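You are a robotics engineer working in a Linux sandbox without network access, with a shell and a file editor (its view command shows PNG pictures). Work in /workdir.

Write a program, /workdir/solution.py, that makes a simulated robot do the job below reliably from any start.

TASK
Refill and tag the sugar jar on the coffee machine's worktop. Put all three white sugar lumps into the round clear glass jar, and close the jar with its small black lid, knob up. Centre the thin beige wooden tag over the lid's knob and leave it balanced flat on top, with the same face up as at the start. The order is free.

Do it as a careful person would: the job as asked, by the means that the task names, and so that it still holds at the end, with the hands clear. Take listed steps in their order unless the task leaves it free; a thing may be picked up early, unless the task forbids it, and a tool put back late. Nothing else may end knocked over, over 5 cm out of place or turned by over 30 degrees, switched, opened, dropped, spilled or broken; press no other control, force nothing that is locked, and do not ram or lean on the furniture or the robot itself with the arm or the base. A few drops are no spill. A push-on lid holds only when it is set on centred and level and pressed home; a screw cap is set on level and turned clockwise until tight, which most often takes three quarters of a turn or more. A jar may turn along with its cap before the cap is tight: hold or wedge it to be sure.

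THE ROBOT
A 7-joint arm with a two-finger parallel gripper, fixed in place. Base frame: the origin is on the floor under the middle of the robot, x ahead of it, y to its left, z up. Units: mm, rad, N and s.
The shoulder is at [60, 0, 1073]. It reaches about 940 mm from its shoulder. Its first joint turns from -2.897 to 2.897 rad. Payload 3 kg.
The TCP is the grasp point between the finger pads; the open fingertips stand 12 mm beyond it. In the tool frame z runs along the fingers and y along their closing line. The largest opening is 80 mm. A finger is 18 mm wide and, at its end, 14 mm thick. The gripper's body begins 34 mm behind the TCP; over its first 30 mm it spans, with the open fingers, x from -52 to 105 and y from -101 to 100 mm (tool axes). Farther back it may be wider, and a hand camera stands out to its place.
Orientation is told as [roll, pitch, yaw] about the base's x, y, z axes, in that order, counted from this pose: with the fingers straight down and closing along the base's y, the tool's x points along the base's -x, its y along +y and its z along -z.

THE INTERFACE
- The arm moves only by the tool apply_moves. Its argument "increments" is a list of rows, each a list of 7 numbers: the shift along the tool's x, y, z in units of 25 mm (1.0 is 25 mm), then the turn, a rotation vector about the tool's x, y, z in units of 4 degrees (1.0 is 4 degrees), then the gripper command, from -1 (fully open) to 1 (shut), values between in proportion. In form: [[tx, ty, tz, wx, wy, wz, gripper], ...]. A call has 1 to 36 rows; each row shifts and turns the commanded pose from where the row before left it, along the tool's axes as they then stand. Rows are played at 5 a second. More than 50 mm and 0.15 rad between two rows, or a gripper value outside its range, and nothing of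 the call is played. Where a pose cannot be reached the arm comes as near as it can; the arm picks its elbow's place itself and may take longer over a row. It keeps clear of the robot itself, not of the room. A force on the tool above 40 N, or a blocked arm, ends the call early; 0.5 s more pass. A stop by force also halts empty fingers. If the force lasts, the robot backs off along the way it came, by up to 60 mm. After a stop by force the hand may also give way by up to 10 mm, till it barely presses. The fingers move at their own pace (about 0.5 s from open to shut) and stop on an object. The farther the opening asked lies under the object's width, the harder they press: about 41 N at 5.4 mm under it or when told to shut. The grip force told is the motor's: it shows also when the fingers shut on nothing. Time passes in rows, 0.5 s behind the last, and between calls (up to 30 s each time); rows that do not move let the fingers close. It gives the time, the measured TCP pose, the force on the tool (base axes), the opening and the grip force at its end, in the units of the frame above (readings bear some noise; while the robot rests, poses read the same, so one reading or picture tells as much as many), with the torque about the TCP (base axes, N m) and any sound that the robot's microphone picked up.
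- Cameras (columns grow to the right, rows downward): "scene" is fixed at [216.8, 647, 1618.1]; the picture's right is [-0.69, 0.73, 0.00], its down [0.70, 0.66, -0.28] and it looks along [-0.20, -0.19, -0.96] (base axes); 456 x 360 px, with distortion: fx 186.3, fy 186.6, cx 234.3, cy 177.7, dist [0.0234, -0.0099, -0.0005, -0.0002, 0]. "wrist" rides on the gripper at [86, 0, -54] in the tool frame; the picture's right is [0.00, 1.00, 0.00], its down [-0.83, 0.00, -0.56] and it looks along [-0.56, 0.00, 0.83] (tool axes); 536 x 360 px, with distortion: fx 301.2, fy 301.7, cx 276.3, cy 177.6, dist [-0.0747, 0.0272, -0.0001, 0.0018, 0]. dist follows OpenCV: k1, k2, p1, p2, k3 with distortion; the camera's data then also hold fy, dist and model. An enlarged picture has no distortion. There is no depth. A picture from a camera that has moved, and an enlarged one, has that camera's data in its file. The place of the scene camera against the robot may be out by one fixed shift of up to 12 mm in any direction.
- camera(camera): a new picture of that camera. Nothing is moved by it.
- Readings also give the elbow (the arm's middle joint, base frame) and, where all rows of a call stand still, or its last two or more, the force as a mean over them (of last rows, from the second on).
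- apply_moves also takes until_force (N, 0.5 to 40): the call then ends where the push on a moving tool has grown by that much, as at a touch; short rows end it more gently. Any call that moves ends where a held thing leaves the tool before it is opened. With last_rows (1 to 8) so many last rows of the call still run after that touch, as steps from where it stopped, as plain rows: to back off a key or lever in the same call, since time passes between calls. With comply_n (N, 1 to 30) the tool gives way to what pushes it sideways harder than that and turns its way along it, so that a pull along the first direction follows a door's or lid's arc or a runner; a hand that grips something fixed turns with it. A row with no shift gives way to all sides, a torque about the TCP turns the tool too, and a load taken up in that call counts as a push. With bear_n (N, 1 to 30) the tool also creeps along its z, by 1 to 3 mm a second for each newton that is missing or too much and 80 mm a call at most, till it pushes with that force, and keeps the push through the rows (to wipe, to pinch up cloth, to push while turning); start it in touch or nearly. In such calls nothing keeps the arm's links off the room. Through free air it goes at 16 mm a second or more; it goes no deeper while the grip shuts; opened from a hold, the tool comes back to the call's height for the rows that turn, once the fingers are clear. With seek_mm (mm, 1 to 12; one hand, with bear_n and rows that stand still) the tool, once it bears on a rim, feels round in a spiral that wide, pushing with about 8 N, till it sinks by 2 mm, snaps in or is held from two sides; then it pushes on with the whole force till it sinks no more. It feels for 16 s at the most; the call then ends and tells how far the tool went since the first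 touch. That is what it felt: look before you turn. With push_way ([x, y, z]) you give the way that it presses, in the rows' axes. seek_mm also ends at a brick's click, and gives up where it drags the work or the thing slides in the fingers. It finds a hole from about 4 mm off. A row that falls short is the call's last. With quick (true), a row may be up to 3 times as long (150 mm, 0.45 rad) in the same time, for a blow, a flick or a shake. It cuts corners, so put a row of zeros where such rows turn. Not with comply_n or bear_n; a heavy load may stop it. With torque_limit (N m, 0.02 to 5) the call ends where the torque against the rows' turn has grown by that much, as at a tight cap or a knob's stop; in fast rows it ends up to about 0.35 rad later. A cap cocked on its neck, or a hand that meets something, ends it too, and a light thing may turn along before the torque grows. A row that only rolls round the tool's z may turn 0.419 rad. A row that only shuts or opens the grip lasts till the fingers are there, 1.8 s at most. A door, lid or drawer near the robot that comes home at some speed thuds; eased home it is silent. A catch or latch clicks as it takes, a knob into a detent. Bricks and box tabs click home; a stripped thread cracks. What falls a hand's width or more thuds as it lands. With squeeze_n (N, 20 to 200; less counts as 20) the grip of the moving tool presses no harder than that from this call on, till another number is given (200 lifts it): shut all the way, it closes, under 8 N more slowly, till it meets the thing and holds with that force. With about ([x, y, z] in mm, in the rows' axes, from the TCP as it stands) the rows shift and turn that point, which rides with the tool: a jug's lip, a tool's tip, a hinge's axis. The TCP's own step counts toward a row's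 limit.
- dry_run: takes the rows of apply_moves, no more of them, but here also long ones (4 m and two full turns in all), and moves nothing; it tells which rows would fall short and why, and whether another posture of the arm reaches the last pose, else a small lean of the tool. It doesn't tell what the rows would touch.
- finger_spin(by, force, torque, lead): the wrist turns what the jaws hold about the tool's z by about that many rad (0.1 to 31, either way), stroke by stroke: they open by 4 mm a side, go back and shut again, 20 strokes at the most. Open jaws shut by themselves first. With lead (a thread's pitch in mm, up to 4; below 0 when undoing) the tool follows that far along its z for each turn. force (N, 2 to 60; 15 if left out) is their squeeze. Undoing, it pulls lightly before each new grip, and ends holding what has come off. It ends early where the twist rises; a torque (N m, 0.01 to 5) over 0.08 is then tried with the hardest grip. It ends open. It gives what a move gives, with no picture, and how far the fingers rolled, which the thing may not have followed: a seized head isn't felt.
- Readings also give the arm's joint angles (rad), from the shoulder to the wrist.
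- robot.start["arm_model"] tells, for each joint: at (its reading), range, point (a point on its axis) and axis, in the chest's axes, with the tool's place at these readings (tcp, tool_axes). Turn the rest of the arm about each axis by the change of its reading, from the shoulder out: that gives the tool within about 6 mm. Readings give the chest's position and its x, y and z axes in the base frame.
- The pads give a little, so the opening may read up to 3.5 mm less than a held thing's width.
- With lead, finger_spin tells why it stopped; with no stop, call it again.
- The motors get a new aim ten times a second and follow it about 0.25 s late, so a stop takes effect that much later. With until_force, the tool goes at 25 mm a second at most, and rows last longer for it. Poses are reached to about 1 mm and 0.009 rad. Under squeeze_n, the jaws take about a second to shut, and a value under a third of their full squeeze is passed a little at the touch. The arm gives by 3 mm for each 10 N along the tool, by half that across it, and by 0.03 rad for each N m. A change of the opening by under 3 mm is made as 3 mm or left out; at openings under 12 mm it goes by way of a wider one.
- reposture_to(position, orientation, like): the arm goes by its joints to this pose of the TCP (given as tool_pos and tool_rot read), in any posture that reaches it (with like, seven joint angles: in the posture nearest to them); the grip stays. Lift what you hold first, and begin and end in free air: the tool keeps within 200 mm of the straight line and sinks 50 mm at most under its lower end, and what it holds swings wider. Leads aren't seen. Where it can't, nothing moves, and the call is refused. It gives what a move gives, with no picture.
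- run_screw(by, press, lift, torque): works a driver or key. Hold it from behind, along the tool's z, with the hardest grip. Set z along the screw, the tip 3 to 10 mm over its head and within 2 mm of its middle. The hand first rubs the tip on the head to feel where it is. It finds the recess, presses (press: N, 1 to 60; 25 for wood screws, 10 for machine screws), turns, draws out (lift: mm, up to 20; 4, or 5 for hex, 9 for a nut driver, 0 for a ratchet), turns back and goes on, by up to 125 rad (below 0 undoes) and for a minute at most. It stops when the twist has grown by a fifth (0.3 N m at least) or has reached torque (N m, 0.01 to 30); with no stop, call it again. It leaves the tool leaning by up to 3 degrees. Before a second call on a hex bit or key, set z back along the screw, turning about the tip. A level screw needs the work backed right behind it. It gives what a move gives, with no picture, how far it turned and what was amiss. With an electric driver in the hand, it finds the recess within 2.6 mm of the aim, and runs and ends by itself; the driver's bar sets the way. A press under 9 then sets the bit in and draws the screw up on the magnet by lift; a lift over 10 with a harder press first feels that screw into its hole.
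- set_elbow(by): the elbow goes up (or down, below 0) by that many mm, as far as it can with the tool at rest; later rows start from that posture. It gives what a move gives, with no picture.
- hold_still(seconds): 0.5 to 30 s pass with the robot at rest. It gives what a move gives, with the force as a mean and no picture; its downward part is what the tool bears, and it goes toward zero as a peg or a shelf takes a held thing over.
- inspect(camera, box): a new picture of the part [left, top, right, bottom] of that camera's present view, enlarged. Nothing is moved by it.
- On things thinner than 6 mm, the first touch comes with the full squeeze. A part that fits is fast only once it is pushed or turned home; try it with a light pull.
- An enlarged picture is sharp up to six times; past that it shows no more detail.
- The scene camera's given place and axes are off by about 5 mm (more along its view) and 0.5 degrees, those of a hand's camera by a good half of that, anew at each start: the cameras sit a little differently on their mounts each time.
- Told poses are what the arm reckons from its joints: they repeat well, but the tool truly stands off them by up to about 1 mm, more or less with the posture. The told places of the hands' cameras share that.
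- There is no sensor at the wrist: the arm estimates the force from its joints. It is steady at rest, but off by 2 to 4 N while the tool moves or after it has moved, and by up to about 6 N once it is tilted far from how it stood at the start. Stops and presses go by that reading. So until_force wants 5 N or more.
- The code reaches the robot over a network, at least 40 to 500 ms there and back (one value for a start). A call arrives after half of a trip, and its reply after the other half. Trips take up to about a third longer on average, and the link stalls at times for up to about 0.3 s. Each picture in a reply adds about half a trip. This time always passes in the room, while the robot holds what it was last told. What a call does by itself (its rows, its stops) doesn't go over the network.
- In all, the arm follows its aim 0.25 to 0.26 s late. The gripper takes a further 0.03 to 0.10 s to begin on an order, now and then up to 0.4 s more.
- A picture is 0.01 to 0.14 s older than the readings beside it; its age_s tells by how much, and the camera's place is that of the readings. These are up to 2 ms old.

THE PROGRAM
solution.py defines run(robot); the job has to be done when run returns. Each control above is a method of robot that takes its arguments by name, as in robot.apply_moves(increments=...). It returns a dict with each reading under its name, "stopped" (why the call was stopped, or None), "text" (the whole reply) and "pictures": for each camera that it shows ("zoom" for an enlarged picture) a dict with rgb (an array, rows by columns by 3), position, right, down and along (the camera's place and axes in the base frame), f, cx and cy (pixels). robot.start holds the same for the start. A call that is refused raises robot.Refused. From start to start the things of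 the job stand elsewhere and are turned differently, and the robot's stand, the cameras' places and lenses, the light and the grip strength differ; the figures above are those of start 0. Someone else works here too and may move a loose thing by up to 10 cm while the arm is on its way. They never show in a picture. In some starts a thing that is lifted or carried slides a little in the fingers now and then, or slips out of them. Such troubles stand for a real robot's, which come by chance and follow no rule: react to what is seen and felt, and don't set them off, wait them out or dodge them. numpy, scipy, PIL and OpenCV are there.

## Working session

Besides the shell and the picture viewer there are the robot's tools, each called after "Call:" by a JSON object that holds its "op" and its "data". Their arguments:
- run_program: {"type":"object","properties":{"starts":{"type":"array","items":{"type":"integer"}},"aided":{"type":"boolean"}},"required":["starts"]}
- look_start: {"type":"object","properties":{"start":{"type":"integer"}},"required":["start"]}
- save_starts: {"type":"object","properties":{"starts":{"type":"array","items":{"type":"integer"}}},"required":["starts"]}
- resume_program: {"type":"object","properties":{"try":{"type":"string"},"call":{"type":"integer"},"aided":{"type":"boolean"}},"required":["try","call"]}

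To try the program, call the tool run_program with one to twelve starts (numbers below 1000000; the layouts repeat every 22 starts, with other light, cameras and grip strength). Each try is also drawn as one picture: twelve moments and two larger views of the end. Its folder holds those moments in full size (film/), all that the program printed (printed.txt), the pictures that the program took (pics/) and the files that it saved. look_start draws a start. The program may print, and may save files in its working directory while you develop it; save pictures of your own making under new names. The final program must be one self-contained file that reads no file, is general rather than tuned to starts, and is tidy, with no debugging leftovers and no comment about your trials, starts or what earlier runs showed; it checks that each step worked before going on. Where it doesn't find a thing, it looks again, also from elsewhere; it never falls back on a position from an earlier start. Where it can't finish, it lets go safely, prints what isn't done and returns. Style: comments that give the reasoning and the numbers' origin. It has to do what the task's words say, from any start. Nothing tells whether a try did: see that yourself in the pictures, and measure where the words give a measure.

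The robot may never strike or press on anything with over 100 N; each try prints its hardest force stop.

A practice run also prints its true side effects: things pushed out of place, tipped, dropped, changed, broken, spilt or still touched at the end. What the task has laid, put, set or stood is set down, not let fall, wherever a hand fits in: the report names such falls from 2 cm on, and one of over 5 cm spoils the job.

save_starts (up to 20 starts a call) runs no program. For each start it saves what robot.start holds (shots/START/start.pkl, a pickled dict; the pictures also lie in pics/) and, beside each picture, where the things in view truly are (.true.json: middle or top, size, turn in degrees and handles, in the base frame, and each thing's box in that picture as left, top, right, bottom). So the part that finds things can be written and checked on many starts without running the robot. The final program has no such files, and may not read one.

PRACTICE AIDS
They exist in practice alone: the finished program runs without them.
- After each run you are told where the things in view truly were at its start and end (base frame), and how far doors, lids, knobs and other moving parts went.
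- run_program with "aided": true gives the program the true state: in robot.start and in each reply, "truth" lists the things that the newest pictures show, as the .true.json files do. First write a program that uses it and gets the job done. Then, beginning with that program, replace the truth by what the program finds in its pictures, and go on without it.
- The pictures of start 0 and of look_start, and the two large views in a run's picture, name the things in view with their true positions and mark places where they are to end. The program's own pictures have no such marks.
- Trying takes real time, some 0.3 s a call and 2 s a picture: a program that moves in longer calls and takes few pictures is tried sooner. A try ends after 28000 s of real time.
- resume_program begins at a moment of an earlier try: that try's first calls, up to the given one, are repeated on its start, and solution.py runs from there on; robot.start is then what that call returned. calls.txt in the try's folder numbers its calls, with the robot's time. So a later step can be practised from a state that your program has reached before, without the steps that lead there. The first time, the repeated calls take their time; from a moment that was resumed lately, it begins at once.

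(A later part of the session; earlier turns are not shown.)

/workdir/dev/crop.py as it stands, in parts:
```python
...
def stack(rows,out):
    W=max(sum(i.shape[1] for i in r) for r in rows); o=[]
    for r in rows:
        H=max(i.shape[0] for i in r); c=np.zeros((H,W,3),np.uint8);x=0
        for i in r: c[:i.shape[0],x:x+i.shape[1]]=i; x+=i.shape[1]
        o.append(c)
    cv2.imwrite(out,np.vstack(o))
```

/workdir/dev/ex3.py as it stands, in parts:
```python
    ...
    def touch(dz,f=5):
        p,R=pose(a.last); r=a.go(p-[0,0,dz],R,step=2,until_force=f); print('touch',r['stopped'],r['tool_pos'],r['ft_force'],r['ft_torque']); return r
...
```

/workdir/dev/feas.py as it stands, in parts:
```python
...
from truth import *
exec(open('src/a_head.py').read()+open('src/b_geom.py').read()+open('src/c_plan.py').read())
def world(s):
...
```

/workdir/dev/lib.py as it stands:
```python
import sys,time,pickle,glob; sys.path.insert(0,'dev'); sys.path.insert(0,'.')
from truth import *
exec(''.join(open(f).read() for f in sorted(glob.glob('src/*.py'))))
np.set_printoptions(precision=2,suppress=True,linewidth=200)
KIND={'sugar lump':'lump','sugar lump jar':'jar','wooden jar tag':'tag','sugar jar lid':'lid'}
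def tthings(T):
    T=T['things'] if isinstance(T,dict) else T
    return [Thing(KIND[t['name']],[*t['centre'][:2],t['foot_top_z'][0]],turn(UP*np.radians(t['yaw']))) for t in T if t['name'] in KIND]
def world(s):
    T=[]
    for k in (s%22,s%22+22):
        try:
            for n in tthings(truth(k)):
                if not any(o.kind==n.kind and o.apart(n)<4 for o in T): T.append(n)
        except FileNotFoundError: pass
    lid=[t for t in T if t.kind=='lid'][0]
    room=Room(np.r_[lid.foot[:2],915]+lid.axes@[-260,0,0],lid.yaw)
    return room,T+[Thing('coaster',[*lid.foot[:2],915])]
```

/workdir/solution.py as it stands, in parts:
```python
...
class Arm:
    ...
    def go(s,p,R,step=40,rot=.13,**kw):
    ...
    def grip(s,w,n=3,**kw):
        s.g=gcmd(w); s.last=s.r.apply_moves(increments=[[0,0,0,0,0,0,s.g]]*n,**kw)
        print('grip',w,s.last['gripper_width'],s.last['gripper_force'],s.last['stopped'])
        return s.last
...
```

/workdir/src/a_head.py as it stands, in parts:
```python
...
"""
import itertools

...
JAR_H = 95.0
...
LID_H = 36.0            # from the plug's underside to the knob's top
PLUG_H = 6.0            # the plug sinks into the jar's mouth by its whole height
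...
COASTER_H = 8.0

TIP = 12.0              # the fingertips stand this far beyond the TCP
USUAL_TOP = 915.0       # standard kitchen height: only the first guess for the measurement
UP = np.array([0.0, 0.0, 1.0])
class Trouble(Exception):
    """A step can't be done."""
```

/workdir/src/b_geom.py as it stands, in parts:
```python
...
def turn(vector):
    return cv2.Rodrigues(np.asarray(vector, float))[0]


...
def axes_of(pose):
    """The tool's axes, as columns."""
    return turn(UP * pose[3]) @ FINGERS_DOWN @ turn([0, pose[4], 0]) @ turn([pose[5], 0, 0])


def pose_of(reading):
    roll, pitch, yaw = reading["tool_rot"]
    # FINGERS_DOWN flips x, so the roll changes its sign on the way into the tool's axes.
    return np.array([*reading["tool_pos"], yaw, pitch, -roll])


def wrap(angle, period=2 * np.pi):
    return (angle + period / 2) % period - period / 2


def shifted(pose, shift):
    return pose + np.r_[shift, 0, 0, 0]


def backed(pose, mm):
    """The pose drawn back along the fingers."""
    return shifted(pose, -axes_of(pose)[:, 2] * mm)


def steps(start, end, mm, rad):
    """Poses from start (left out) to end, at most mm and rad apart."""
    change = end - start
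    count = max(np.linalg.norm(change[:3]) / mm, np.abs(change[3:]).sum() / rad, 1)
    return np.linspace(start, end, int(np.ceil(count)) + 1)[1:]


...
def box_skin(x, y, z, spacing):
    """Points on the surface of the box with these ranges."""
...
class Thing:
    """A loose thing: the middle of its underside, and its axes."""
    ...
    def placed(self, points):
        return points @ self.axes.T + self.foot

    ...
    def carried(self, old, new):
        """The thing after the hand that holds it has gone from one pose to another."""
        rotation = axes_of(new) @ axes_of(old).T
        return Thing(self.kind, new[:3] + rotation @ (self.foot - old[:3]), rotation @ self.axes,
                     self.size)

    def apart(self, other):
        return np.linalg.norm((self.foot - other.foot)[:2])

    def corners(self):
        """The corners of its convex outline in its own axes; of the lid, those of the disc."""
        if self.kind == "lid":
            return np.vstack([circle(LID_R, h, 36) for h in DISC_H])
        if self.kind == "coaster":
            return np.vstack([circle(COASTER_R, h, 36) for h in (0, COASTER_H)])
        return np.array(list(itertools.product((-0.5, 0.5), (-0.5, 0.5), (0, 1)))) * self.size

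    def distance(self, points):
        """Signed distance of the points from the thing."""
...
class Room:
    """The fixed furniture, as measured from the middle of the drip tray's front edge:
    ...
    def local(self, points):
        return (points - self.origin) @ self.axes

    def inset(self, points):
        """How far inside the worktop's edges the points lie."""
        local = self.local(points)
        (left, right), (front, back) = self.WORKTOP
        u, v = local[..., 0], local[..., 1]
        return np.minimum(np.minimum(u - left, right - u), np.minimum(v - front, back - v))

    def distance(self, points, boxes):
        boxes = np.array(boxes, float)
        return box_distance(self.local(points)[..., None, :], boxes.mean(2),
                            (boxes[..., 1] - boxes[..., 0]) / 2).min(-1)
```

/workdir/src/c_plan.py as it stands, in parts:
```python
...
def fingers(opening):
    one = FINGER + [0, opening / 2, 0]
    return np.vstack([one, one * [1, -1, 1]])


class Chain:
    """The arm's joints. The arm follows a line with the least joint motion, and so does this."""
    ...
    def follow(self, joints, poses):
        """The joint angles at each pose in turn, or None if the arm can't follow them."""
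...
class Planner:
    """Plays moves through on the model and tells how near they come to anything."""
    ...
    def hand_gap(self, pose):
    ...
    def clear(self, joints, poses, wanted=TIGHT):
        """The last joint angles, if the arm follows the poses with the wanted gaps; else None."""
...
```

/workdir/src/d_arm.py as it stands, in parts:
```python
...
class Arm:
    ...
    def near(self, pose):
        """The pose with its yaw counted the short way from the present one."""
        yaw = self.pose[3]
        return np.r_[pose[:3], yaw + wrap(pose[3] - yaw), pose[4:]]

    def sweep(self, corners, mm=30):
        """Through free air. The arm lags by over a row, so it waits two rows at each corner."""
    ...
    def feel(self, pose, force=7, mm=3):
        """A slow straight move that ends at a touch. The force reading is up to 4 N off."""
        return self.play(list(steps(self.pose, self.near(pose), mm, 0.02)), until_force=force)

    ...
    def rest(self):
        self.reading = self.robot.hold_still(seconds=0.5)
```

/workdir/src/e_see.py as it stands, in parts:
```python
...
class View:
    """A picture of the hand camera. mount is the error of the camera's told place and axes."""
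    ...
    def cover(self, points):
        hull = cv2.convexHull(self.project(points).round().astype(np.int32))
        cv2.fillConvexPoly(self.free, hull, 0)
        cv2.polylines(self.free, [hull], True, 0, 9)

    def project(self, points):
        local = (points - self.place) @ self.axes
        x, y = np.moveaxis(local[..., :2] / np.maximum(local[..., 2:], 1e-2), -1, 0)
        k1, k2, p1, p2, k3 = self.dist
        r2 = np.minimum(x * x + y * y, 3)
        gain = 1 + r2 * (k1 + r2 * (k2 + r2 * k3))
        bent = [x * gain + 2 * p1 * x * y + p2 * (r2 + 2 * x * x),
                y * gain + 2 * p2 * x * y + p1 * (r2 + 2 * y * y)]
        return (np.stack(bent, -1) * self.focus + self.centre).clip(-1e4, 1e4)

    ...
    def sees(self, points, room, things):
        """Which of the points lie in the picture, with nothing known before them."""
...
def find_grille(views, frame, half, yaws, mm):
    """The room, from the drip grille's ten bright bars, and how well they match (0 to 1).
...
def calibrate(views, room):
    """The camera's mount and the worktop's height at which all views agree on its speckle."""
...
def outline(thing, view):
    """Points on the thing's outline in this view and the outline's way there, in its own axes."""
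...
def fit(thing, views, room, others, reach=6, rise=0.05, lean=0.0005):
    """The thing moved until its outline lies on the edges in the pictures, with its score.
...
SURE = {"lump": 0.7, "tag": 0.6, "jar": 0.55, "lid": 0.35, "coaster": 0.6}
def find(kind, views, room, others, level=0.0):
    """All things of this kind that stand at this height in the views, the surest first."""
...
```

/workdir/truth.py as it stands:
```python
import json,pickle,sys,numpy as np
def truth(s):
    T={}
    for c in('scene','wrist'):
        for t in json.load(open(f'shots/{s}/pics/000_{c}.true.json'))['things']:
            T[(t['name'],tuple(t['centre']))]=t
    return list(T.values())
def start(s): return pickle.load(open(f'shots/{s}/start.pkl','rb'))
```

```bash
cd /workdir; python3 - <<'E'
s=open('src/e_see.py').read()
s=s.replace('''    def project(self, points):''','''    def past(self, thing):
        """The same view, less what the thing hides."""
        view = copy.copy(self)
        view.free = self.free.copy()
        view.cover(thing.placed(thing.corners()))
        return view

    def project(self, points):''')
open('src/e_see.py','w').write(s)
s=open('src/a_head.py').read()
s=s.replace("import itertools","import copy\nimport itertools")
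s=s.replace("TIP = 12.0 ","SEAT_H = JAR_H - PLUG_H     # where the lid stands on the jar ...\nKNOB_H = SEAT_H + LID_H     # ... and the tag on the lid\n\nTIP = 12.0 ")
open('src/a_head.py','w').write(s)
E
cat > src/f_job.py <<'E'
# ------------------------------------------------------------------------------------- the job

# Places to look over the worktop from: u, v, h, yaw from facing the wall, pitch. The first three
# show all of it; the others look behind things, and vary the posture for the calibration.
LOOKOUTS = [(0, -230, 365, 0, 0), (170, -170, 300, 0.7, 0), (-170, -190, 300, -0.7, 0),
            (-170, -60, 230, 0, 0.3), (-30, -180, 200, 0, -0.35), (190, -60, 230, 0, 0.3)]
HOVER = 120.0   # this far back from a grasp, the fingertips are above the jar
ZERO = np.zeros(6)


def grasps(thing, room):
    """The poses in which the thing may be taken, the plainest first."""
    if thing.kind == "lump":
        # Up to 0.4 rad askew, the shutting pads turn a lump square to themselves.
        yaws = [(thing.yaw + k * np.pi / 2 + off, abs(off)) for k in range(4)
                for off in (0, -0.2, 0.2, -0.4, 0.4)]
        pitches, rolls = np.linspace(-0.7, 0.7, 9), np.linspace(-0.24, 0.24, 5)
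    elif thing.kind == "tag":
        yaws, pitches, rolls = [(thing.yaw, 0), (thing.yaw + np.pi, 0)], (0, -0.15, 0.15), [0]
    else:
        yaws, pitches, rolls = [(room.facing + k * np.pi / 6, 0) for k in range(12)], [0], [0]
    found = []
    for (yaw, askew), pitch, roll in itertools.product(yaws, pitches, rolls):
        pose = np.r_[thing.foot, yaw, pitch, roll]
        if thing.kind == "lid":
            pose[2] += LID_H - 4        # the pads cover the knob down to 3 mm above the disc
        else:
            # The pads' ends take the thing's middle, with the fingertips 3 mm off the worktop.
            pose = backed(shifted(pose, UP * thing.size[2] / 2), 8)
            pose[2] = thing.foot[2] + 3 - (fingers(30) @ axes_of(pose).T)[:, 2].min()
        cost = abs(pitch) + 2 * abs(roll) + 1.5 * askew + 0.1 * abs(wrap(yaw - room.facing))
        found.append((cost, pose))
    return [pose for _, pose in sorted(found, key=lambda f: f[0])]


def pose_over(place, yaw, held):
    """The pose at which a held thing (given for the ZERO pose) stands level on the place."""
    x, y, z = FINGERS_DOWN @ held.axes[:, 2]
    pose = np.array([0, 0, 0, yaw, np.arctan2(x, np.hypot(y, z)), np.arctan(y / z)])
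    return shifted(pose, place - held.carried(ZERO, pose).foot)


class Job:
    # For each kind: the opening to come with, the squeeze, and the widths that tell of a good hold.
    GRIPS = {"lump": (30, 20, (9, 20)), "lid": (36, 35, (13, 20)), "tag": (62, 20, (43, 51))}

    def __init__(self, robot):
        self.robot = robot
        self.arm = Arm(robot)
        self.chain = Chain(robot.start)
        self.mount = np.zeros(6)
        self.room = None
        self.things = []        # what stands about, as last seen
        self.held = None        # what is in the fingers, as it would lie with the hand at ZERO
        self.filled = 0
        self.closed = self.tagged = False

    # ---- looking

    def look(self, box=None):
        self.arm.rest()
        reply = (self.robot.camera(camera="wrist") if box is None
                 else self.robot.inspect(camera="wrist", box=box))
        picture, = reply["pictures"].values()
        return View(picture, self.arm.pose, self.arm.opening, self.mount)

    def all(self, kind):
        return [thing for thing in self.things if thing.kind == kind]

    def the(self, kind):
        if not self.all(kind):
            raise Trouble(f"the {kind} isn't to be seen")
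        return self.all(kind)[0]

    def others(self, *things):
        return [other for other in self.things if other not in things]

    def replace(self, old, new):
        self.things = self.others(old) + [new]
        return new

    def first_views(self):
        """The start's picture; then, for as long as asked, pictures all round."""
        arm = self.arm
        yield View(self.robot.start["pictures"]["wrist"], arm.pose, arm.opening, self.mount)
        # Nothing is known of the room yet. So the hand draws back toward the shoulder, stays
        # high, and turns about the wrist, 200 mm above it.
        shoulder = self.chain.points[0]
        x, y, _ = arm.pose[:3] - shoulder
        bearing, reach = np.arctan2(y, x), np.hypot(x, y)
        wrist = arm.pose[:3] + UP * 200 - np.array([x, y, 0]) * np.clip(1 - 400 / reach, 0, 0.15)
        for pitch, turns in ((-0.3, (0, 0.8, 1.6, -0.8, -1.6)), (0.1, (-1.2, -0.4, 0.4, 1.2))):
            for yaw in bearing + np.array(turns):
                pose = backed(np.r_[wrist, yaw, pitch, 0], -200)
                pose[3] += 2 * np.pi * np.round((arm.pose[3] - yaw) / (2 * np.pi))
                if self.chain.follow(arm.joints, steps(arm.pose, pose, 30, 0.2)):
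                    arm.sweep([pose])
                    yield self.look()
                    yield self.look([134, 70, 402, 250])    # far off, the bars blur unless enlarged

    def find_room(self):
        for view in self.first_views():
            frame = Room(np.r_[view.pose[:2], USUAL_TOP], 0)
            self.room, score = find_grille([view], frame, 760, np.arange(0, np.pi, 0.06), 2)
            # Other things match by up to 0.35.
            if score > 0.45:
                break
        else:
            raise Trouble("the coffee machine isn't to be seen")
        views = self.look_round(LOOKOUTS[:3])
        self.room, score = find_grille(views, self.room, 110, np.arange(-0.07, 0.07, 0.01), 1)
        self.take_stock(views)
        views += self.look_round(LOOKOUTS[3:])
        found = calibrate(views, self.room)
        if found is None or score < 0.4:
            raise Trouble("the views of the worktop don't agree")
        self.mount, self.room.origin[2] = found
        self.room, _ = find_grille(views, self.room, 90, np.arange(-0.03, 0.03, 0.003), 0.5)
        self.take_stock(views)

    def look_round(self, lookouts):
        views = []
        for u, v, h, yaw, pitch in lookouts:
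            pose = np.r_[self.room.at(u, v, h), self.room.facing + yaw, pitch, 0]
            route = self.planner().route(self.arm.joints, self.arm.pose, pose)
            if route:
                self.arm.sweep(route[0])
                views.append(self.look())
        if not views:
            raise Trouble("there is no way to look over the worktop")
        return views

    def find_jar(self, views):
        """The jar, and with it the lid if that is on."""
        if not self.closed:
            return find("jar", views, self.room, [])[:1]
        lid = find("lid", views, self.room, [], SEAT_H)[:1]
        return lid and [Thing("jar", lid[0].foot - UP * SEAT_H)] + lid

    def take_stock(self, views):
        room = self.room
        things = self.find_jar(views)
        things += find("coaster", views, room, things)[:1]
        if not self.closed:
            things += find("lid", views, room, things, COASTER_H)[:1]
        things += find("tag", views, room, things)[:1]
        self.things = things + [lump for lump in find("lump", views, room, things)
                                if all(thing.distance(lump.foot + UP * 6) > 3 for thing in things)]

    def confirm(self, thing, view):
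        """Measures the thing again where it was last seen."""
        others = self.others(thing)
        if view.sees(thing.placed(outline(thing, view)[0]), self.room, others).mean() < 0.4:
            return thing
        found = fit(thing, [view], self.room, others)
        if found is None or found.score < 0.8 * SURE[thing.kind]:
            raise Trouble(f"the {thing.kind} is no longer where it was")
        return self.replace(thing, found)

    def mind_jar(self, view):
        """The jar is the one loose thing that is tall enough to be in the hand's way."""
        found = self.find_jar([view])
        if found and found[0].apart(self.the("jar")) > 8:
            raise Trouble("the jar is no longer where it was")

    # ---- taking and carrying

    def planner(self, *ignored, opening=None):
        load = None
        if self.held and self.held.kind != "lump":
            x, y, _ = self.held.corners().max(0)
            load = self.held.placed(box_skin((-x, x), (-y, y), (0, 4), 12)) @ FINGERS_DOWN
        return Planner(self.chain, self.room, self.others(*ignored),
                       opening or max(self.arm.opening, self.arm.asked), load)

    def approach(self, planner, poses, hover):
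        """Goes to hover mm before the first of the poses that can be reached, and returns it."""
        arm = self.arm
        for wanted in (2 * planner.TIGHT, planner.TIGHT):
            for pose in poses:
                line = steps(backed(pose, hover), pose, 15, 1)
                if any(planner.hand_gap(p) < wanted for p in line[::-1]):
                    continue
                route = planner.route(arm.joints, arm.pose, backed(pose, hover))
                if route and planner.clear(route[1], line, wanted) is not None:
                    arm.sweep(route[0])
                    return pose
        return None

    def take(self, thing):
        """Goes to the thing, measuring it twice on the way, and lifts it."""
        arm = self.arm
        opening, squeeze, (narrowest, widest) = self.GRIPS[thing.kind]
        arm.grip(opening)
        hover = HOVER if thing.kind != "lid" else HOVER - 20
        grasp = self.approach(self.planner(thing), grasps(thing, self.room), hover)
        if grasp is None:
            raise Trouble(f"the hand finds no room at the {thing.kind}")
        for back in (30, 0):
            view = self.look()
            self.mind_jar(view)
            old, thing = thing, self.confirm(thing, view)
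            grasp = grasp + np.r_[thing.foot - old.foot, wrap(thing.yaw - old.yaw), 0, 0]
            line = steps(arm.pose, arm.near(grasp), 15, 0.1)
            if self.planner(thing).clear(arm.joints, line, Planner.TIGHT - 3) is None:
                raise Trouble(f"the way to the {thing.kind} is no longer clear")
            arm.go(backed(grasp, 30))
        if thing.kind == "tag":
            # The tag is thinner than heights are sure: the fingertips find the worktop by touch.
            arm.feel(shifted(grasp, -UP * 8))
            if abs(arm.pose[2] - grasp[2] + 3) > 3:
                raise Trouble("the fingers didn't come down beside the tag")
            arm.sweep([shifted(arm.pose, UP)])
        elif arm.feel(grasp) and arm.pose[2] > grasp[2] + 2:
            raise Trouble(f"the fingers met something on the way to the {thing.kind}")
        self.held = thing.carried(arm.pose, ZERO)
        self.held.foot[1] = 0       # the fingers centre it as they shut
        arm.grip(0, squeeze_n=squeeze)
        if not narrowest < arm.opening < widest:
            raise Trouble(f"the fingers didn't get the {thing.kind}")
        self.things = self.others(thing)
        arm.sweep([backed(arm.pose, 15)], 5)
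        arm.sweep([backed(arm.pose, hover - 15)], 20)
        self.check_hold()

    def check_hold(self):
        narrowest, widest = self.GRIPS[self.held.kind][2]
        if not narrowest < self.arm.opening < widest:
            raise Trouble(f"the {self.held.kind} has slipped out of the fingers")

    def bring(self, height, hover, load):
        """Carries the load to hover mm above this height over the jar, wherever that is now.
        Returns the last view from there."""
        arm, room = self.arm, self.room
        for _ in range(5):
            jar = self.the("jar")
            # The camera should see the dark worktop behind the jar and the load.
            yaws = sorted(room.facing + np.arange(16) * np.pi / 8, key=lambda yaw: abs(
                wrap(yaw - room.facing)) - min(room.inset(jar.foot + turn(UP * yaw)[:, 0] * 150), 60) / 60)
            poses = [pose_over(jar.foot + UP * height, yaw, load) for yaw in yaws]
            if self.approach_jar(poses, hover) is None:
                raise Trouble("the hand finds no room over the jar")
            self.check_hold()
            view = self.look()
            if self.find_jar_again(view) < 5:
                return view
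        raise Trouble("the jar doesn't stay in its place")

    def approach_jar(self, poses, hover):
        arm = self.arm
        lid = self.all("lid") if self.closed else []
        for wanted in (2 * Planner.TIGHT, Planner.TIGHT):
            for pose in poses:
                above = shifted(pose, UP * hover)
                line = np.vstack([above, steps(above, pose, 15, 1)])
                final = self.planner(self.the("jar"), *lid)
                if any(final.hand_gap(p) < wanted for p in line):
                    continue
                route = self.planner().route(arm.joints, arm.pose, above)
                if route and final.clear(route[1], line, wanted) is not None:
                    arm.sweep(route[0])
                    return pose
        return None

    def find_jar_again(self, view):
        """Measures the jar past the load, from higher up too if need be. Returns how far it
        stands from where it was last seen."""
        arm, old = self.arm, self.the("jar")
        views = [view]
        u, v, _ = self.room.local(old.foot)
        for lookout in (None, (u, min(v, -60), 260, 0, 0.1), (u, -150, 260, 0, -0.1),
                        (u + 100, -120, 300, 0.5, 0)):
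            if lookout:
                views = self.look_round([lookout])
            found = self.find_jar([view.past(self.held.carried(ZERO, view.pose)) for view in views])
            if found:
                self.things = self.others(old, *(self.all("lid") if self.closed else [])) + found
                return 100 if lookout else found[0].apart(old)
        raise Trouble("the jar isn't to be seen")

    def measure_held(self, view):
        """Where the load lies in the fingers now: it may have slid, or swung about the pads."""
        guess = self.held.carried(ZERO, view.pose)
        found = fit(guess, [view], self.room, [], reach=8, rise=1.5, lean=0.05)
        if found is None or found.score < SURE[guess.kind] * 0.8:
            raise Trouble(f"the {guess.kind} isn't to be seen in the fingers")
        self.held = found.carried(view.pose, ZERO)

    def let_go(self, by, rise):
        self.arm.grip(self.arm.opening + by)
        self.held = None
        self.arm.sweep([shifted(self.arm.pose, UP * 10)], 4)
        self.arm.sweep([shifted(self.arm.pose, UP * (rise - 10))], 15)

    # ---- the three steps

    def add_lump(self):
        arm = self.arm
        self.take(min(self.all("lump"), key=lambda lump: np.linalg.norm(lump.foot - arm.pose[:3])))
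        # The fingers widen behind their pads, and meet the rim with the TCP 19 mm below it.
        # So the hand itself goes no deeper than this, and is centred rather than the lump.
        hand = Thing("lump", ZERO[:3])
        self.bring(JAR_H - 12, 60, hand)
        inside = pose_over(self.the("jar").foot + UP * (JAR_H - 12), arm.pose[3], hand)
        arm.go(shifted(inside, UP * 35))
        if arm.feel(inside) and arm.pose[2] > inside[2] + 6:
            raise Trouble("the fingers met the jar's rim")
        self.check_hold()
        self.let_go(5, 60)
        self.filled += 1
        self.confirm(self.the("jar"), self.look())

    def set_on_jar(self, height, hover, force):
        """Centres the load over the jar and lowers it until it bears."""
        arm = self.arm
        view = self.bring(height, hover, self.held)
        self.measure_held(view)
        seat = pose_over(self.the("jar").foot + UP * height, arm.pose[3], self.held)
        arm.go(shifted(seat, UP * 10))
        self.look()
        if not arm.feel(shifted(seat, -UP * 8), force, 2):
            raise Trouble(f"the {self.held.kind} met nothing to stand on")
        return arm.pose[2] - seat[2]

    def close_jar(self):
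        self.take(self.the("lid"))
        high = self.set_on_jar(SEAT_H, 35, 12)
        if high > 3:
            raise Trouble("the lid doesn't sink into the jar")
        self.let_go(14, 45)
        self.closed = True
        self.things.append(Thing("lid", self.the("jar").foot + UP * SEAT_H))
        self.look()

    def place_tag(self):
        self.take(self.the("tag"))
        high = self.set_on_jar(KNOB_H, 27, 6)
        if high > 4:
            raise Trouble("the tag doesn't lie on the knob")
        tag = self.held.carried(ZERO, self.arm.pose)
        self.let_go(14, 27)
        self.tagged = True
        self.things.append(tag)
        self.look()

    def recover(self):
        arm = self.arm
        if self.held:
            try:
                self.check_hold()
                return
            except Trouble:
                self.held = None
        arm.grip(max(arm.opening, 30))
        self.take_stock(self.look_round(LOOKOUTS[:3]))

    def work(self):
        self.find_room()
        for _ in range(12):
            try:
                if self.filled < 3 and self.all("lump") and not self.closed:
                    self.add_lump()
                elif not self.closed:
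                    self.close_jar()
                elif not self.tagged:
                    self.place_tag()
                else:
                    break
            except Trouble as trouble:
                print(f"Setback: {trouble}.")
                if self.held and self.GRIPS[self.held.kind][2][0] < self.arm.opening:
                    raise
                self.recover()
        self.look_round(LOOKOUTS[:1])


def run(robot):
    job = Job(robot)
    try:
        job.work()
    except Trouble as trouble:
        print(f"Not done: {trouble}.")
E
cat > dev/aid.py <<'E'


# ======================= development logging (not part of the final program)
import pickle, time, traceback
np.set_printoptions(precision=1, suppress=True, linewidth=200)
LOG = []
KIND = {'sugar lump': 'lump', 'sugar lump jar': 'jar', 'wooden jar tag': 'tag', 'sugar jar lid': 'lid'}
STATE = {}


class Spy:
    def __init__(s, r): s.r = r; s.start = r.start; s.Refused = r.Refused; s.truth = None; s.n = 0
    def __getattr__(s, name):
        def call(**kw):
            out = getattr(s.r, name)(**kw); s.n += 1
            if name in ('camera', 'inspect'): s.truth = out.get('truth'); s.pic = list(out['pictures'].values())[0]
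            elif out.get('stopped') or 'heard' in out['text']:
                print(f'  [{s.n}] stop:', str(out.get('stopped'))[:70], out['tool_pos'], 'w', out['gripper_width'], [l for l in out['text'].split('\n') if 'heard' in l])
            return out
        return call


def show(t, room): return f"{t.kind}{room.local(t.foot)} y{np.degrees(wrap(t.yaw - room.yaw)):.0f} t{np.degrees(t.tilt):.1f} s{t.score:.2f}"
def true_things(T):
    T = T['things'] if isinstance(T, dict) else T
    return [(KIND[t['name']], np.array([*t['centre'][:2], t['foot_top_z'][0]]), t['yaw'], t['tilt']) for t in T or [] if t['name'] in KIND]
def err(job, t):
    c = [x for x in true_things(job.robot.truth) if x[0] == t.kind]
    if not c: return ''
    x = min(c, key=lambda x: np.linalg.norm(x[1] - t.foot))
    return f" err{t.foot - x[1]} truetilt {x[3]}"


_look = Job.look
def look(self, box=None):
    v = _look(self, box)
    import inspect as I
    who = '/'.join(f.function for f in I.stack()[1:6] if f.function not in ('wrapped', 'work', 'run', '_run'))
    LOG.append(dict(tag=who, pic=v.picture, rd={k: x for k, x in self.arm.reading.items() if k != 'pictures'}, truth=self.robot.truth, mount=self.mount.copy(),
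                    room=self.room and (self.room.origin.copy(), self.room.yaw), call=self.robot.n, closed=self.closed,
                    things=[(t.kind, t.foot, t.axes, t.size) for t in self.things], held=self.held and (self.held.kind, self.held.foot, self.held.axes, self.held.size)))
    for k, p, yaw, tilt in true_things(self.robot.truth):
        old = STATE.setdefault(k, [])
        if not any(np.linalg.norm(p - o) < 2.5 for o in old):
            if old and not (self.held and self.held.kind == k and np.linalg.norm(p - v.pose[:3]) < 60) and (k != 'lump' or len(old) >= 3):
                print(f'  TRUTH new place: {k} {self.room.local(p)} tilt {tilt} (look {len(LOG) - 1})')
            old.append(p)
        if self.held and self.held.kind == k and np.linalg.norm(p - v.pose[:3]) < 60:
            print(f'  TRUTH in hand: {k} {(p - v.pose[:3]) @ axes_of(v.pose)} tilt {tilt} w {self.arm.opening} (look {len(LOG) - 1})')
    return v
Job.look = look


def spy(name, after):
    f = getattr(Job, name)
    def wrapped(self, *a, **k):
        out = f(self, *a, **k)
        print(f'[{self.robot.n}|{len(LOG) - 1}|{self.arm.reading["time_s"]:.0f}s] {name}:', after(self, out, *a))
        return out
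    setattr(Job, name, wrapped)


def posetxt(j, p): return None if p is None else f"{j.room.local(p[:3])} {np.degrees([wrap(p[3] - j.room.facing), p[4], p[5]])}"
spy('take_stock', lambda j, o, *a: '; '.join(show(t, j.room) for t in j.things))
spy('find_room', lambda j, o: f"{j.room.origin} {np.degrees(j.room.yaw):.2f} mount {j.mount[:3]} {np.degrees(j.mount[3:]).round(2).tolist()}")
spy('confirm', lambda j, o, *a: show(o, j.room) + err(j, o))
spy('approach', lambda j, o, *a: posetxt(j, o))
spy('take', lambda j, o, t: f"{t.kind} w {j.arm.opening}")
spy('find_jar_again', lambda j, o, *a: f"{o:.1f} " + show(j.the('jar'), j.room) + err(j, j.the('jar')))
spy('measure_held', lambda j, o, v: f"{j.held.foot @ FINGERS_DOWN} tilt {np.degrees(j.held.tilt):.1f} s{j.held.score:.2f}" + err(j, j.held.carried(ZERO, v.pose)))
spy('set_on_jar', lambda j, o, *a: f"{o:.1f}")
_run = run
def run(robot):
    try: _run(Spy(robot))
    except Exception: traceback.print_exc(file=__import__('sys').stdout)
    finally: pickle.dump(LOG, open('log.pkl', 'wb')); print('cpu', time.process_time())
E
cat > mk.sh <<'E'
#!/bin/bash
cd /workdir; if [ "$1" = final ]; then cat src/*.py > solution.py; else cat src/*.py dev/aid.py > solution.py; fi; python3 -m py_compile solution.py
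E
chmod +x mk.sh; ./mk.sh
cat > dev/t2.py <<'E'
exec(open('dev/lib.py').read())
L=pickle.load(open('runs/007_start10/log.pkl','rb')); room,th=world(10)
V=[View(L[i]['pic'],pose_of(L[i]['rd']),L[i]['rd']['gripper_width'],np.zeros(6)) for i in (0,2,4)]
t0=time.time(); r,sc=find_grille(V,room,110,np.arange(-.07,.07,.01),1); print(sc,room.local(r.origin),np.degrees(r.yaw),time.time()-t0)
m,top=calibrate(V,r); print(m[:3],np.degrees(m[3:]),top,time.time()-t0); r.origin[2]=top
r,sc=find_grille(V,r,90,np.arange(-.03,.03,.003),.5); print(sc,room.local(r.origin),np.degrees(r.yaw),time.time()-t0)
class R: start=start(10)
j=Job(R); j.room=r; j.take_stock(V); print(time.time()-t0)
for t in j.things:
    o=min([x for x in th if x.kind==t.kind],key=lambda x:x.apart(t)); print(t.kind,t.foot-o.foot,round(np.degrees(wrap(t.yaw-o.yaw,np.pi/2))),t.score,t.size)
E
python3 dev/t2.py
```

```text
0.81216526 [0.14 0.36 0.  ] -45.57295779513081 0.05960416793823242
[ 4.63 -2.53 -3.54] [ 0.06 -0.38  0.24] 913.023289693385 0.6294980049133301
0.85677755 [-1.18 -1.04 -1.98] -45.74484513367006 0.7665507793426514
4.544960975646973
jar [-1.18  1.87 -1.96] -40 1.0 None
coaster [-2.2  -2.86 -1.98] 44 0.8947368421052632 None
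lid [-3.81 -3.41 -1.99] 44 0.9736842105263157 None
tag [-3.93 -1.79 -1.97] 0 1.0 [85. 48.  4.]
lump [-1.58  1.   -1.98] 0 1.0 [16. 16. 12.]
lump [-2.78 -0.26 -1.98] -1 1.0 [16. 16. 12.]
lump [ 0.52  2.13 -1.98] -7 1.0 [16. 16. 12.]
```

Call:
{"op": "run_program", "data": {"starts": [0,10,3,12], "aided": true}}

```text
start 0: the program ran to its end; ended at 271 s after 138 calls; force stops 0; side effects: sugar jar lid is still touched; picture: runs/008_start0/film.png
truly, at the start (base frame, mm): sugar lump middle [228.0, 568.0, 921.0], turned 118.0 degrees; sugar lump jar middle [274.0, 669.0, 962.0], turned -162.0 degrees; sugar lump middle [496.0, 405.0, 921.0], turned -25.0 degrees; sugar lump middle [536.0, 177.0, 921.0], turned -48.0 degrees; sugar jar lid middle [608.0, 311.0, 941.0], turned -45.0 degrees; wooden jar tag middle [456.0, 330.0, 917.0], turned -105.0 degrees; brew button middle [418.0, 517.0, 1114.0], slid to -0.0 (shut 0.0, open 3.0); brewer pod lid middle [475.0, 546.0, 1190.0], turned to -0.0 degrees (shut 0.0, open 85.0)
truly, at the end (base frame, mm): sugar lump jar middle [274.0, 669.0, 962.0], turned -162.0 degrees; sugar lump middle [249.0, 664.0, 927.0], turned -62.0 degrees; sugar jar lid middle [247.0, 499.0, 1204.0], turned -17.0 degrees; wooden jar tag middle [456.0, 330.0, 917.0], turned -105.0 degrees; brew button middle [418.0, 517.0, 1114.0], slid to -0.0 (shut 0.0, open 3.0); brewer pod lid middle [475.0, 546.0, 1190.0], turned to -0.0 degrees (shut 0.0, open 85.0); pod coffee brewer middle [537.0, 608.0, 1043.0], turned -45.0 degrees; brewer water tank middle [606.0, 678.0, 1033.0], turned -45.0 degrees
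truly, parts that move: brew button slides from 0 (shut) to 3 (open) mm: -0 at the start, -0 to -0 on the way, -0 at the end; brewer pod lid turns from 0 (shut) to 85 (open) degrees: -0 at the start, -0 to -0 on the way, -0 at the end; brewer cup size dial turns from 0 (shut) to 90 (open) degrees: 0 at the start, 0 to 0 on the way, 0 at the end
 -10.    0. ]
[22|6|53s] confirm: lump[115.1 -12.5   0. ] y20 t0.0 s1.00 err[-0.2  0.2  0.2] truetilt 0
[28|7|62s] confirm: lump[114.7 -11.9  -0. ] y20 t0.0 s1.00 err[-0.1  0.9  0.2] truetilt 0
[34|7|76s] take: lump w 15.2
  TRUTH in hand: lump [ 1.  -0.1 20.2] tilt 11 w 15.2 (look 8)
[37|8|85s] find_jar_again: 1.2 jar[-228.9   15.7    2.5] y-0 t0.0 s1.00 err[-1.5 -0.6  2.7] truetilt 0
  TRUTH new place: lump [-241.    -1.2    5.8] tilt 0 (look 9)
[47|9|101s] confirm: jar[-228.5   15.4    2.5] y-0 t0.0 s1.00 err[-1.4 -1.   2.7] truetilt 0
[49|9|106s] approach: [-190.2  -88.    16.4] [-17.1 -10.    0. ]
[51|10|108s] confirm: lump[-189.3  -86.4    0. ] y-17 t0.0 s1.00 err[0.3 0.2 0.2] truetilt 0
[57|11|116s] confirm: lump[-189.3  -86.3    0. ] y-18 t0.0 s1.00 err[0.4 0.3 0.2] truetilt 0
[65|11|133s] take: lump w 15.2
  TRUTH in hand: lump [ 1.1 -0.1 17.7] tilt 10 w 15.2 (look 12)
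[68|12|136s] find_jar_again: 0.2 jar[-228.7   15.6    2.5] y0 t0.0 s1.00 err[-1.4 -0.8  2.7] truetilt 0
  TRUTH new place: lump [-236.7   15.7    5.8] tilt 90 (look 13)
  TRUTH new place: lump [-241.7   -4.8    5.8] tilt 0 (look 13)
[78|13|153s] confirm: jar[-228.9   15.5    2.5] y0 t0.0 s1.00 err[-1.6 -0.7  2.7] truetilt 0
[80|13|162s] approach: [ 304.4 -145.5   15. ] [-3.2  0.   0. ]
[82|14|164s] confirm: lump[ 304.5 -145.1   -0. ] y-3 t0.0 s1.00 err[-0.1  0.5  0.2] truetilt 0
[86|15|170s] confirm: lump[ 304.5 -145.    -0. ] y-3 t0.0 s1.00 err[-0.   0.6  0.2] truetilt 0
[94|15|186s] take: lump w 15.2
  TRUTH in hand: lump [ 0.4 -0.1 18.1] tilt 1 w 15.2 (look 16)
[97|16|194s] find_jar_again: 0.1 jar[-229.    15.5    2.2] y0 t0.0 s1.00 err[-1.7 -0.6  2.4] truetilt 0
  TRUTH new place: lump [-241.7   16.4    5.8] tilt 90 (look 17)
  TRUTH new place: lump [-214.8    6.5    5.8] tilt 90 (look 17)
[107|17|211s] confirm: jar[-228.5   16.     2.3] y0 t0.0 s1.00 err[-1.  -0.6  2.5] truetilt 0
[110|17|223s] approach: [259.6  -0.4  40. ] [0. 0. 0.]
[112|18|224s] confirm: lid[260.2   1.6   4.5] y-45 t0.0 s1.00 err[ 0.3  1.5 -3.3] truetilt 0
[118|19|232s] confirm: lid[260.    1.6   5.6] y-45 t0.0 s0.92 err[ 0.2  1.7 -2.2] truetilt 0
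[126|19|248s] take: lid w 17.9
  TRUTH in hand: lid [ 1.   0.1 29.4] tilt 0 w 17.9 (look 20)
  TRUTH in hand: lid [-1.1 -0.2 33.3] tilt 6 w 17.9 (look 21)
  TRUTH in hand: lid [ 3.  -0.7 33.1] tilt 5 w 17.9 (look 22)
  TRUTH in hand: lid [ 1.7 -0.2 30.7] tilt 0 w 17.9 (look 23)
Setback: the jar isn't to be seen.
Not done: the jar isn't to be seen.
cpu 22.808793042

start 10: the program ran to its end; ended at 291 s after 138 calls; force stops 0; side effects: none; picture: runs/008_start10/film.png
truly, at the start (base frame, mm): sugar lump middle [373.0, 758.0, 921.0], turned 82.0 degrees; sugar lump jar middle [303.0, 622.0, 962.0], turned 174.0 degrees; sugar lump middle [405.0, 552.0, 921.0], turned -29.0 degrees; sugar lump middle [437.0, 450.0, 921.0], turned 68.0 degrees; sugar jar lid middle [679.0, 382.0, 941.0], turned -45.0 degrees; wooden jar tag middle [540.0, 316.0, 917.0], turned 125.0 degrees
truly, at the end (base frame, mm): sugar lump middle [373.0, 758.0, 921.0], turned 82.0 degrees; sugar lump jar middle [303.0, 622.0, 962.0], turned 174.0 degrees; sugar lump middle [430.0, 609.0, 921.0], turned -16.0 degrees; sugar lump middle [313.0, 624.0, 927.0], turned 60.0 degrees; brew button middle [489.0, 588.0, 1114.0], slid to -0.0 (shut 0.0, open 3.0); pod coffee brewer middle [608.0, 679.0, 1043.0], turned -45.0 degrees; brewer pod lid middle [546.0, 616.0, 1190.0], turned to -0.0 degrees (shut 0.0, open 85.0); brewer water tank middle [677.0, 748.0, 1033.0], turned -45.0 degrees; pod coffee brewer cord middle [662.0, 938.0, 951.0]
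truly, parts that move: brew button slides from 0 (shut) to 3 (open) mm: -0 at the start, -0 to -0 on the way, -0 at the end; brewer pod lid turns from 0 (shut) to 85 (open) degrees: -0 at the start, -0 to -0 on the way, -0 at the end; brewer cup size dial turns from 0 (shut) to 90 (open) degrees: 0 at the start, 0 to 0 on the way, 0 at the end
 (look 8)
[39|8|80s] find_jar_again: 1.2 jar[-174.8  -97.3    2.7] y0 t0.0 s1.00 err[-1.7 -2.1  3.1] truetilt 0
  TRUTH new place: lump [-169.4  -86.2    5.6] tilt 0 (look 9)
[49|9|96s] confirm: jar[-174.8  -97.3    2.7] y0 t0.0 s1.00 err[-1.7 -2.   3.2] truetilt 0
[51|9|105s] approach: [-54.1 -75.   23.1] [117.   10.   13.8]
[53|10|106s] confirm: lump[-53.7 -73.    0. ] y15 t0.0 s1.00 err[-0.9 -0.6  0.5] truetilt 0
[59|11|114s] confirm: lump[-53.5 -73.1  -0. ] y15 t0.0 s1.00 err[-0.9 -0.8  0.4] truetilt 0
Setback: the fingers didn't get the lump.
  TRUTH new place: lump [-57.7 -59.3  -0.4] tilt 0 (look 12)
[75|14|145s] take_stock: jar[-174.8  -96.5    1.3] y0 t0.0 s1.00; coaster[259.8   1.4  -0. ] y0 t0.0 s0.86; lid[259.   -0.2   8. ] y-45 t0.0 s1.00; tag[ 208.2 -144.1    0. ] y170 t0.0 s1.00; lump[-58.7 -60.4   0. ] y26 t0.0 s1.00; lump[-222.    49.9    0. ] y31 t0.0 s1.00
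[77|14|160s] approach: [-58.6 -62.7  23.1] [127.2  10.   13.8]
[79|15|162s] confirm: lump[-57.7 -60.8   0. ] y25 t0.0 s1.00 err[-1.1 -1.1  0.4] truetilt 0
[85|16|170s] confirm: lump[-57.6 -61.1  -0. ] y25 t0.0 s1.00 err[-1.2 -1.3  0.4] truetilt 0
Setback: the fingers didn't get the lump.
  TRUTH new place: lump [-69.  -39.5  -0.4] tilt 0 (look 17)
[101|19|202s] take_stock: jar[-174.9  -96.2    1. ] y0 t0.0 s1.00; coaster[260.    1.2  -0. ] y0 t0.0 s0.85; lid[259.2  -0.2   8. ] y-45 t0.0 s1.00; tag[ 208.4 -144.2    0. ] y170 t0.0 s1.00; lump[-69.4 -40.1   0. ] y32 t0.0 s1.00; lump[-222.1   50.2    0. ] y31 t0.0 s1.00
[104|19|220s] approach: [-69.6 -42.5  23.1] [122.3  10.   13.8]
[106|20|221s] confirm: lump[-68.8 -40.9  -0. ] y32 t0.0 s0.97 err[-0.9 -1.2  0.4] truetilt 0
[110|21|227s] confirm: lump[-68.9 -41.   -0. ] y31 t0.0 s1.00 err[-1.  -1.2  0.4] truetilt 0
Setback: the fingers didn't get the lump.
  TRUTH new place: lump [-70.4 -26.7  -0.4] tilt 0 (look 22)
[124|24|256s] take_stock: jar[-174.7  -96.3    1.3] y0 t0.0 s0.99; coaster[260.    1.2  -0. ] y0 t0.0 s0.85; lid[259.1  -0.3   8. ] y-45 t0.0 s0.99; tag[ 208.4 -144.1    0. ] y170 t0.0 s1.00; lump[-221.9   50.3    0. ] y32 t0.0 s1.00; lump[-70.9 -27.4   0. ] y31 t0.0 s1.00
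[127|24|273s] approach: [-71.1 -29.7  23.1] [121.1  10.   13.8]
[129|25|274s] confirm: lump[-70.3 -28.1   0. ] y32 t0.0 s0.97 err[-0.8 -1.   0.4] truetilt 0
[133|26|280s] confirm: lump[-70.4 -28.   -0. ] y31 t0.0 s1.00 err[-0.9 -0.9  0.4] truetilt 0
Setback: the fingers didn't get the lump.
Not done: there is no way to look over the worktop.
cpu 39.401096475

start 3: the program ran to its end; ended at 228 s after 137 calls; force stops 0; side effects: sugar jar lid is still touched; picture: runs/008_start3/film.png
truly, at the start (base frame, mm): sugar lump middle [404.0, 672.0, 921.0], turned -46.0 degrees; sugar lump jar middle [347.0, 507.0, 962.0], turned 57.0 degrees; sugar lump middle [479.0, 334.0, 921.0], turned 117.0 degrees; sugar lump middle [460.0, 289.0, 921.0], turned 74.0 degrees; sugar jar lid middle [679.0, 311.0, 941.0], turned -45.0 degrees; wooden jar tag middle [547.0, 244.0, 917.0], turned -180.0 degrees; brew button middle [489.0, 517.0, 1114.0], slid to -0.0 (shut 0.0, open 3.0); brewer pod lid middle [546.0, 546.0, 1190.0], turned to -0.0 degrees (shut 0.0, open 85.0); pod coffee brewer middle [608.0, 608.0, 1043.0], turned -45.0 degrees
truly, at the end (base frame, mm): sugar lump middle [342.0, 512.0, 927.0], turned 0.0 degrees; sugar lump jar middle [342.0, 511.0, 963.0], turned 52.0 degrees; sugar lump middle [336.0, 532.0, 929.0], turned -172.0 degrees; sugar lump middle [330.0, 491.0, 930.0], turned 62.0 degrees; sugar jar lid middle [341.0, 509.0, 1026.0], turned -39.0 degrees; brewer pod lid middle [546.0, 546.0, 1190.0], turned to -0.0 degrees (shut 0.0, open 85.0); pod coffee brewer middle [608.0, 608.0, 1043.0], turned -45.0 degrees; brewer water tank middle [677.0, 677.0, 1033.0], turned -45.0 degrees
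truly, parts that move: brew button slides from 0 (shut) to 3 (open) mm: -0 at the start, -0 to -0 on the way, -0 at the end; brewer pod lid turns from 0 (shut) to 85 (open) degrees: -0 at the start, -0 to -0 on the way, -0 at the end; brewer cup size dial turns from 0 (shut) to 90 (open) degrees: 0 at the start, 0 to 0 on the way, 0 at the end; coffee corner cupboard right door turns from 0 (shut) to 100 (open) degrees: 0 at the start, 0 to 0 on the way, 0 at the end
0.2 -0.2] truetilt 0
  TRUTH new place: lump [-124.2  -92.6    8.1] tilt 90 (look 9)
[49|9|89s] confirm: jar[-114.9  -98.7    1.9] y-0 t0.0 s1.00 err[-3.8  0.1 -0.2] truetilt 0
[51|9|96s] approach: [-188.5   60.2   15. ] [-91.7   0.    0. ]
[53|10|97s] confirm: lump[-186.7   64.6    0. ] y-1 t0.0 s1.00 err[ 2.4  2.1 -2.1] truetilt 0
[59|11|104s] confirm: lump[-186.2   65.3   -0. ] y-1 t0.0 s1.00 err[ 3.3  2.2 -2.1] truetilt 0
[67|11|119s] take: lump w 15.4
  TRUTH in hand: lump [-0.6  0.6 12.4] tilt 1 w 15.4 (look 12)
[70|12|124s] find_jar_again: 0.1 jar[-114.9  -98.6    1.6] y-0 t0.0 s1.00 err[-3.7  0.2 -0.5] truetilt 0
  TRUTH new place: lump [-115.   -97.5    8.1] tilt 0 (look 13)
  TRUTH new place: jar [-113.6  -97.5    2.1] tilt 0 (look 13)
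  TRUTH new place: lump [-129.2  -89.1    8.1] tilt 90 (look 13)
[78|13|137s] confirm: jar[-116.5 -100.     1.6] y-0 t0.0 s1.00 err[-3.8  0.4 -0.5] truetilt 0
[80|13|142s] approach: [ 122.  -169.1   15. ] [29.5  0.   0. ]
[82|14|143s] confirm: lump[ 122.5 -170.7   -0. ] y29 t0.0 s1.00 err[-2.6 -0.1 -2.1] truetilt 0
[88|15|150s] confirm: lump[ 122.6 -171.    -0. ] y30 t0.0 s1.00 err[-2.7 -0.3 -2.1] truetilt 0
[96|15|165s] take: lump w 15.4
  TRUTH in hand: lump [-1.   0.  12.1] tilt 1 w 15.4 (look 16)
[99|16|169s] find_jar_again: 0.3 jar[-116.7 -100.2    1.8] y-0 t0.0 s1.00 err[-4.1  0.3 -0.3] truetilt 0
  TRUTH new place: jar [-115.7  -99.6    2.1] tilt 0 (look 17)
  TRUTH new place: lump [-134.1  -88.4    8.1] tilt 90 (look 17)
  TRUTH new place: lump [-110.  -122.3    8.1] tilt 90 (look 17)
[109|17|183s] confirm: jar[-118.2 -102.1    1.8] y-0 t0.0 s0.99 err[-3.5  0.1 -0.3] truetilt 0
[111|17|191s] approach: [259.8   0.4  40. ] [0. 0. 0.]
[113|18|192s] confirm: lid[260.4   2.4   3.6] y-45 t0.0 s1.00 err[-1.5  2.2 -6.5] truetilt 0
[119|19|199s] confirm: lid[260.2   2.    5.1] y-45 t0.0 s0.91 err[-2.  2. -5.] truetilt 0
[127|19|213s] take: lid w 17.1
  TRUTH in hand: lid [ 0.3  0.1 30.6] tilt 0 w 17.1 (look 20)
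[130|20|220s] find_jar_again: 0.6 jar[-118.1 -101.5    0. ] y0 t0.0 s0.72 err[-3.   0.4 -2.1] truetilt 0
[130|20|220s] measure_held: [-0.6  4.6 28.3] tilt 11.3 s0.00 err[-2.6  3.8  2.2] truetilt 0
  TRUTH in hand: lid [-4.3  2.2 38.3] tilt 11 w 17.1 (look 21)
  [137] stop: stopped in row 6: the force on the tool changed by as much as was aske [342.6, 510.7, 1038.7] w 17.1 []
[137|21|228s] set_on_jar: 8.6
Setback: the lid doesn't sink into the jar.
Not done: the lid doesn't sink into the jar.
cpu 23.855226102

start 12: the program ran to its end; ended at 280 s after 161 calls; force stops 0; side effects: sugar jar lid is still touched; picture: runs/008_start12/film.png
truly, at the start (base frame, mm): sugar lump middle [351.0, 623.0, 921.0], turned -31.0 degrees; sugar lump jar middle [212.0, 578.0, 962.0], turned -58.0 degrees; sugar lump middle [426.0, 335.0, 921.0], turned -37.0 degrees; sugar lump middle [409.0, 647.0, 921.0], turned -13.0 degrees; sugar jar lid middle [643.0, 346.0, 941.0], turned -45.0 degrees; wooden jar tag middle [546.0, 417.0, 917.0], turned -174.0 degrees
truly, at the end (base frame, mm): sugar lump middle [186.0, 583.0, 929.0], turned 88.0 degrees; sugar lump jar middle [211.0, 579.0, 962.0], turned -58.0 degrees; sugar lump middle [216.0, 560.0, 927.0], turned 0.0 degrees; sugar lump middle [218.0, 584.0, 927.0], turned 43.0 degrees; sugar jar lid middle [207.0, 577.0, 1162.0], turned -45.0 degrees; wooden jar tag middle [546.0, 417.0, 917.0], turned -174.0 degrees; brew button middle [453.0, 552.0, 1114.0], slid to -0.0 (shut 0.0, open 3.0); brewer pod lid middle [510.0, 581.0, 1190.0], turned to -0.0 degrees (shut 0.0, open 85.0); pod coffee brewer middle [573.0, 643.0, 1043.0], turned -45.0 degrees
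truly, parts that move: brew button slides from 0 (shut) to 3 (open) mm: -0 at the start, -0 to -0 on the way, -0 at the end; brewer pod lid turns from 0 (shut) to 85 (open) degrees: -0 at the start, -0 to -0 on the way, -0 at the end; brewer cup size dial turns from 0 (shut) to 90 (open) degrees: 0 at the start, 0 to 0 on the way, 0 at the end; coffee corner cupboard right door turns from 0 (shut) to 100 (open) degrees: 0 at the start, 0 to 0 on the way, 0 at the end
-143.2    2.3] y0 t0.0 s1.00 err[-2.6  0.4  1.9] truetilt 0
  TRUTH new place: lump [-227.4 -154.5    6.4] tilt 90 (look 16)
  TRUTH new place: lump [-196.3 -148.8    6.4] tilt 0 (look 16)
[86|16|159s] confirm: jar[-208.7 -143.3    2.3] y-0 t0.0 s1.00 err[-2.9 -0.4  1.9] truetilt 0
[88|16|166s] approach: [-120.    45.6   17.4] [-58.6 -20.1   0. ]
[90|17|167s] confirm: lump[-117.7   47.5    0. ] y32 t0.0 s1.00 err[-0.4  1.6 -0.4] truetilt 0
[96|18|175s] confirm: lump[-117.   48.   -0.] y33 t0.0 s1.00 err[ 0.5  1.4 -0.4] truetilt 0
[104|18|191s] take: lump w 15.2
  TRUTH in hand: lump [ 0.6 -0.3 20.5] tilt 20 w 15.2 (look 19)
[107|19|196s] find_jar_again: 0.1 jar[-208.6 -143.3    2.3] y-0 t0.0 s1.00 err[-2.8 -0.5  1.9] truetilt 0
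  TRUTH new place: lump [-190.7 -151.6    6.4] tilt 0 (look 20)
  TRUTH new place: lump [-206.3 -133.2    6.4] tilt 180 (look 20)
[115|20|209s] confirm: jar[-209.1 -143.3    2.3] y-0 t0.0 s0.97 err[-2.1 -0.1  1.9] truetilt 0
[117|20|217s] approach: [259.7   0.1  40. ] [0. 0. 0.]
[119|21|218s] confirm: lid[260.3   2.3   4.2] y-45 t0.0 s1.00 err[-0.   2.5 -4.1] truetilt 0
[125|22|226s] confirm: lid[260.1   2.    5.4] y-45 t0.0 s0.91 err[-0.3  2.5 -3. ] truetilt 0
[131|22|238s] take: lid w 17.0
  TRUTH in hand: lid [ 1.2  0.4 30.3] tilt 0 w 17.0 (look 23)
  TRUTH in hand: lid [-0.7  0.4 33.6] tilt 6 w 17.0 (look 24)
[137|24|250s] find_jar_again: 100.0 jar[-208.8 -142.7    0. ] y-0 t0.0 s0.97 err[-1.5  0.1 -0.4] truetilt 0
  TRUTH in hand: lid [ 1.5 -0.  30.7] tilt 0 w 17.0 (look 25)
  TRUTH in hand: lid [-0.4  0.1 34.5] tilt 6 w 17.0 (look 26)
[143|26|257s] find_jar_again: 100.0 jar[-209.  -142.7    0. ] y-0 t0.0 s0.96 err[-1.6  0.3 -0.4] truetilt 0
  TRUTH in hand: lid [ 1.8  0.1 31.5] tilt 1 w 17.0 (look 27)
  TRUTH in hand: lid [-0.2  0.6 34.6] tilt 5 w 17.0 (look 28)
[149|28|265s] find_jar_again: 100.0 jar[-209.  -142.7    0. ] y0 t0.0 s0.93 err[-1.6  0.3 -0.4] truetilt 0
  TRUTH in hand: lid [ 1.3  0.4 31. ] tilt 0 w 17.0 (look 29)
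  TRUTH in hand: lid [-0.5 -0.2 34.4] tilt 6 w 17.0 (look 30)
[155|30|272s] find_jar_again: 100.0 jar[-208.8 -142.8    0. ] y-0 t0.0 s0.93 err[-1.6  0.  -0.4] truetilt 0
  TRUTH in hand: lid [ 1.2 -0.  31.5] tilt 1 w 17.0 (look 31)
  TRUTH in hand: lid [-0.5  0.  34.4] tilt 6 w 17.0 (look 32)
[161|32|280s] find_jar_again: 100.0 jar[-208.9 -142.7    0. ] y-0 t0.0 s0.97 err[-1.5  0.2 -0.4] truetilt 0
Setback: the jar doesn't stay in its place.
Not done: the jar doesn't stay in its place.
cpu 25.898686316
```

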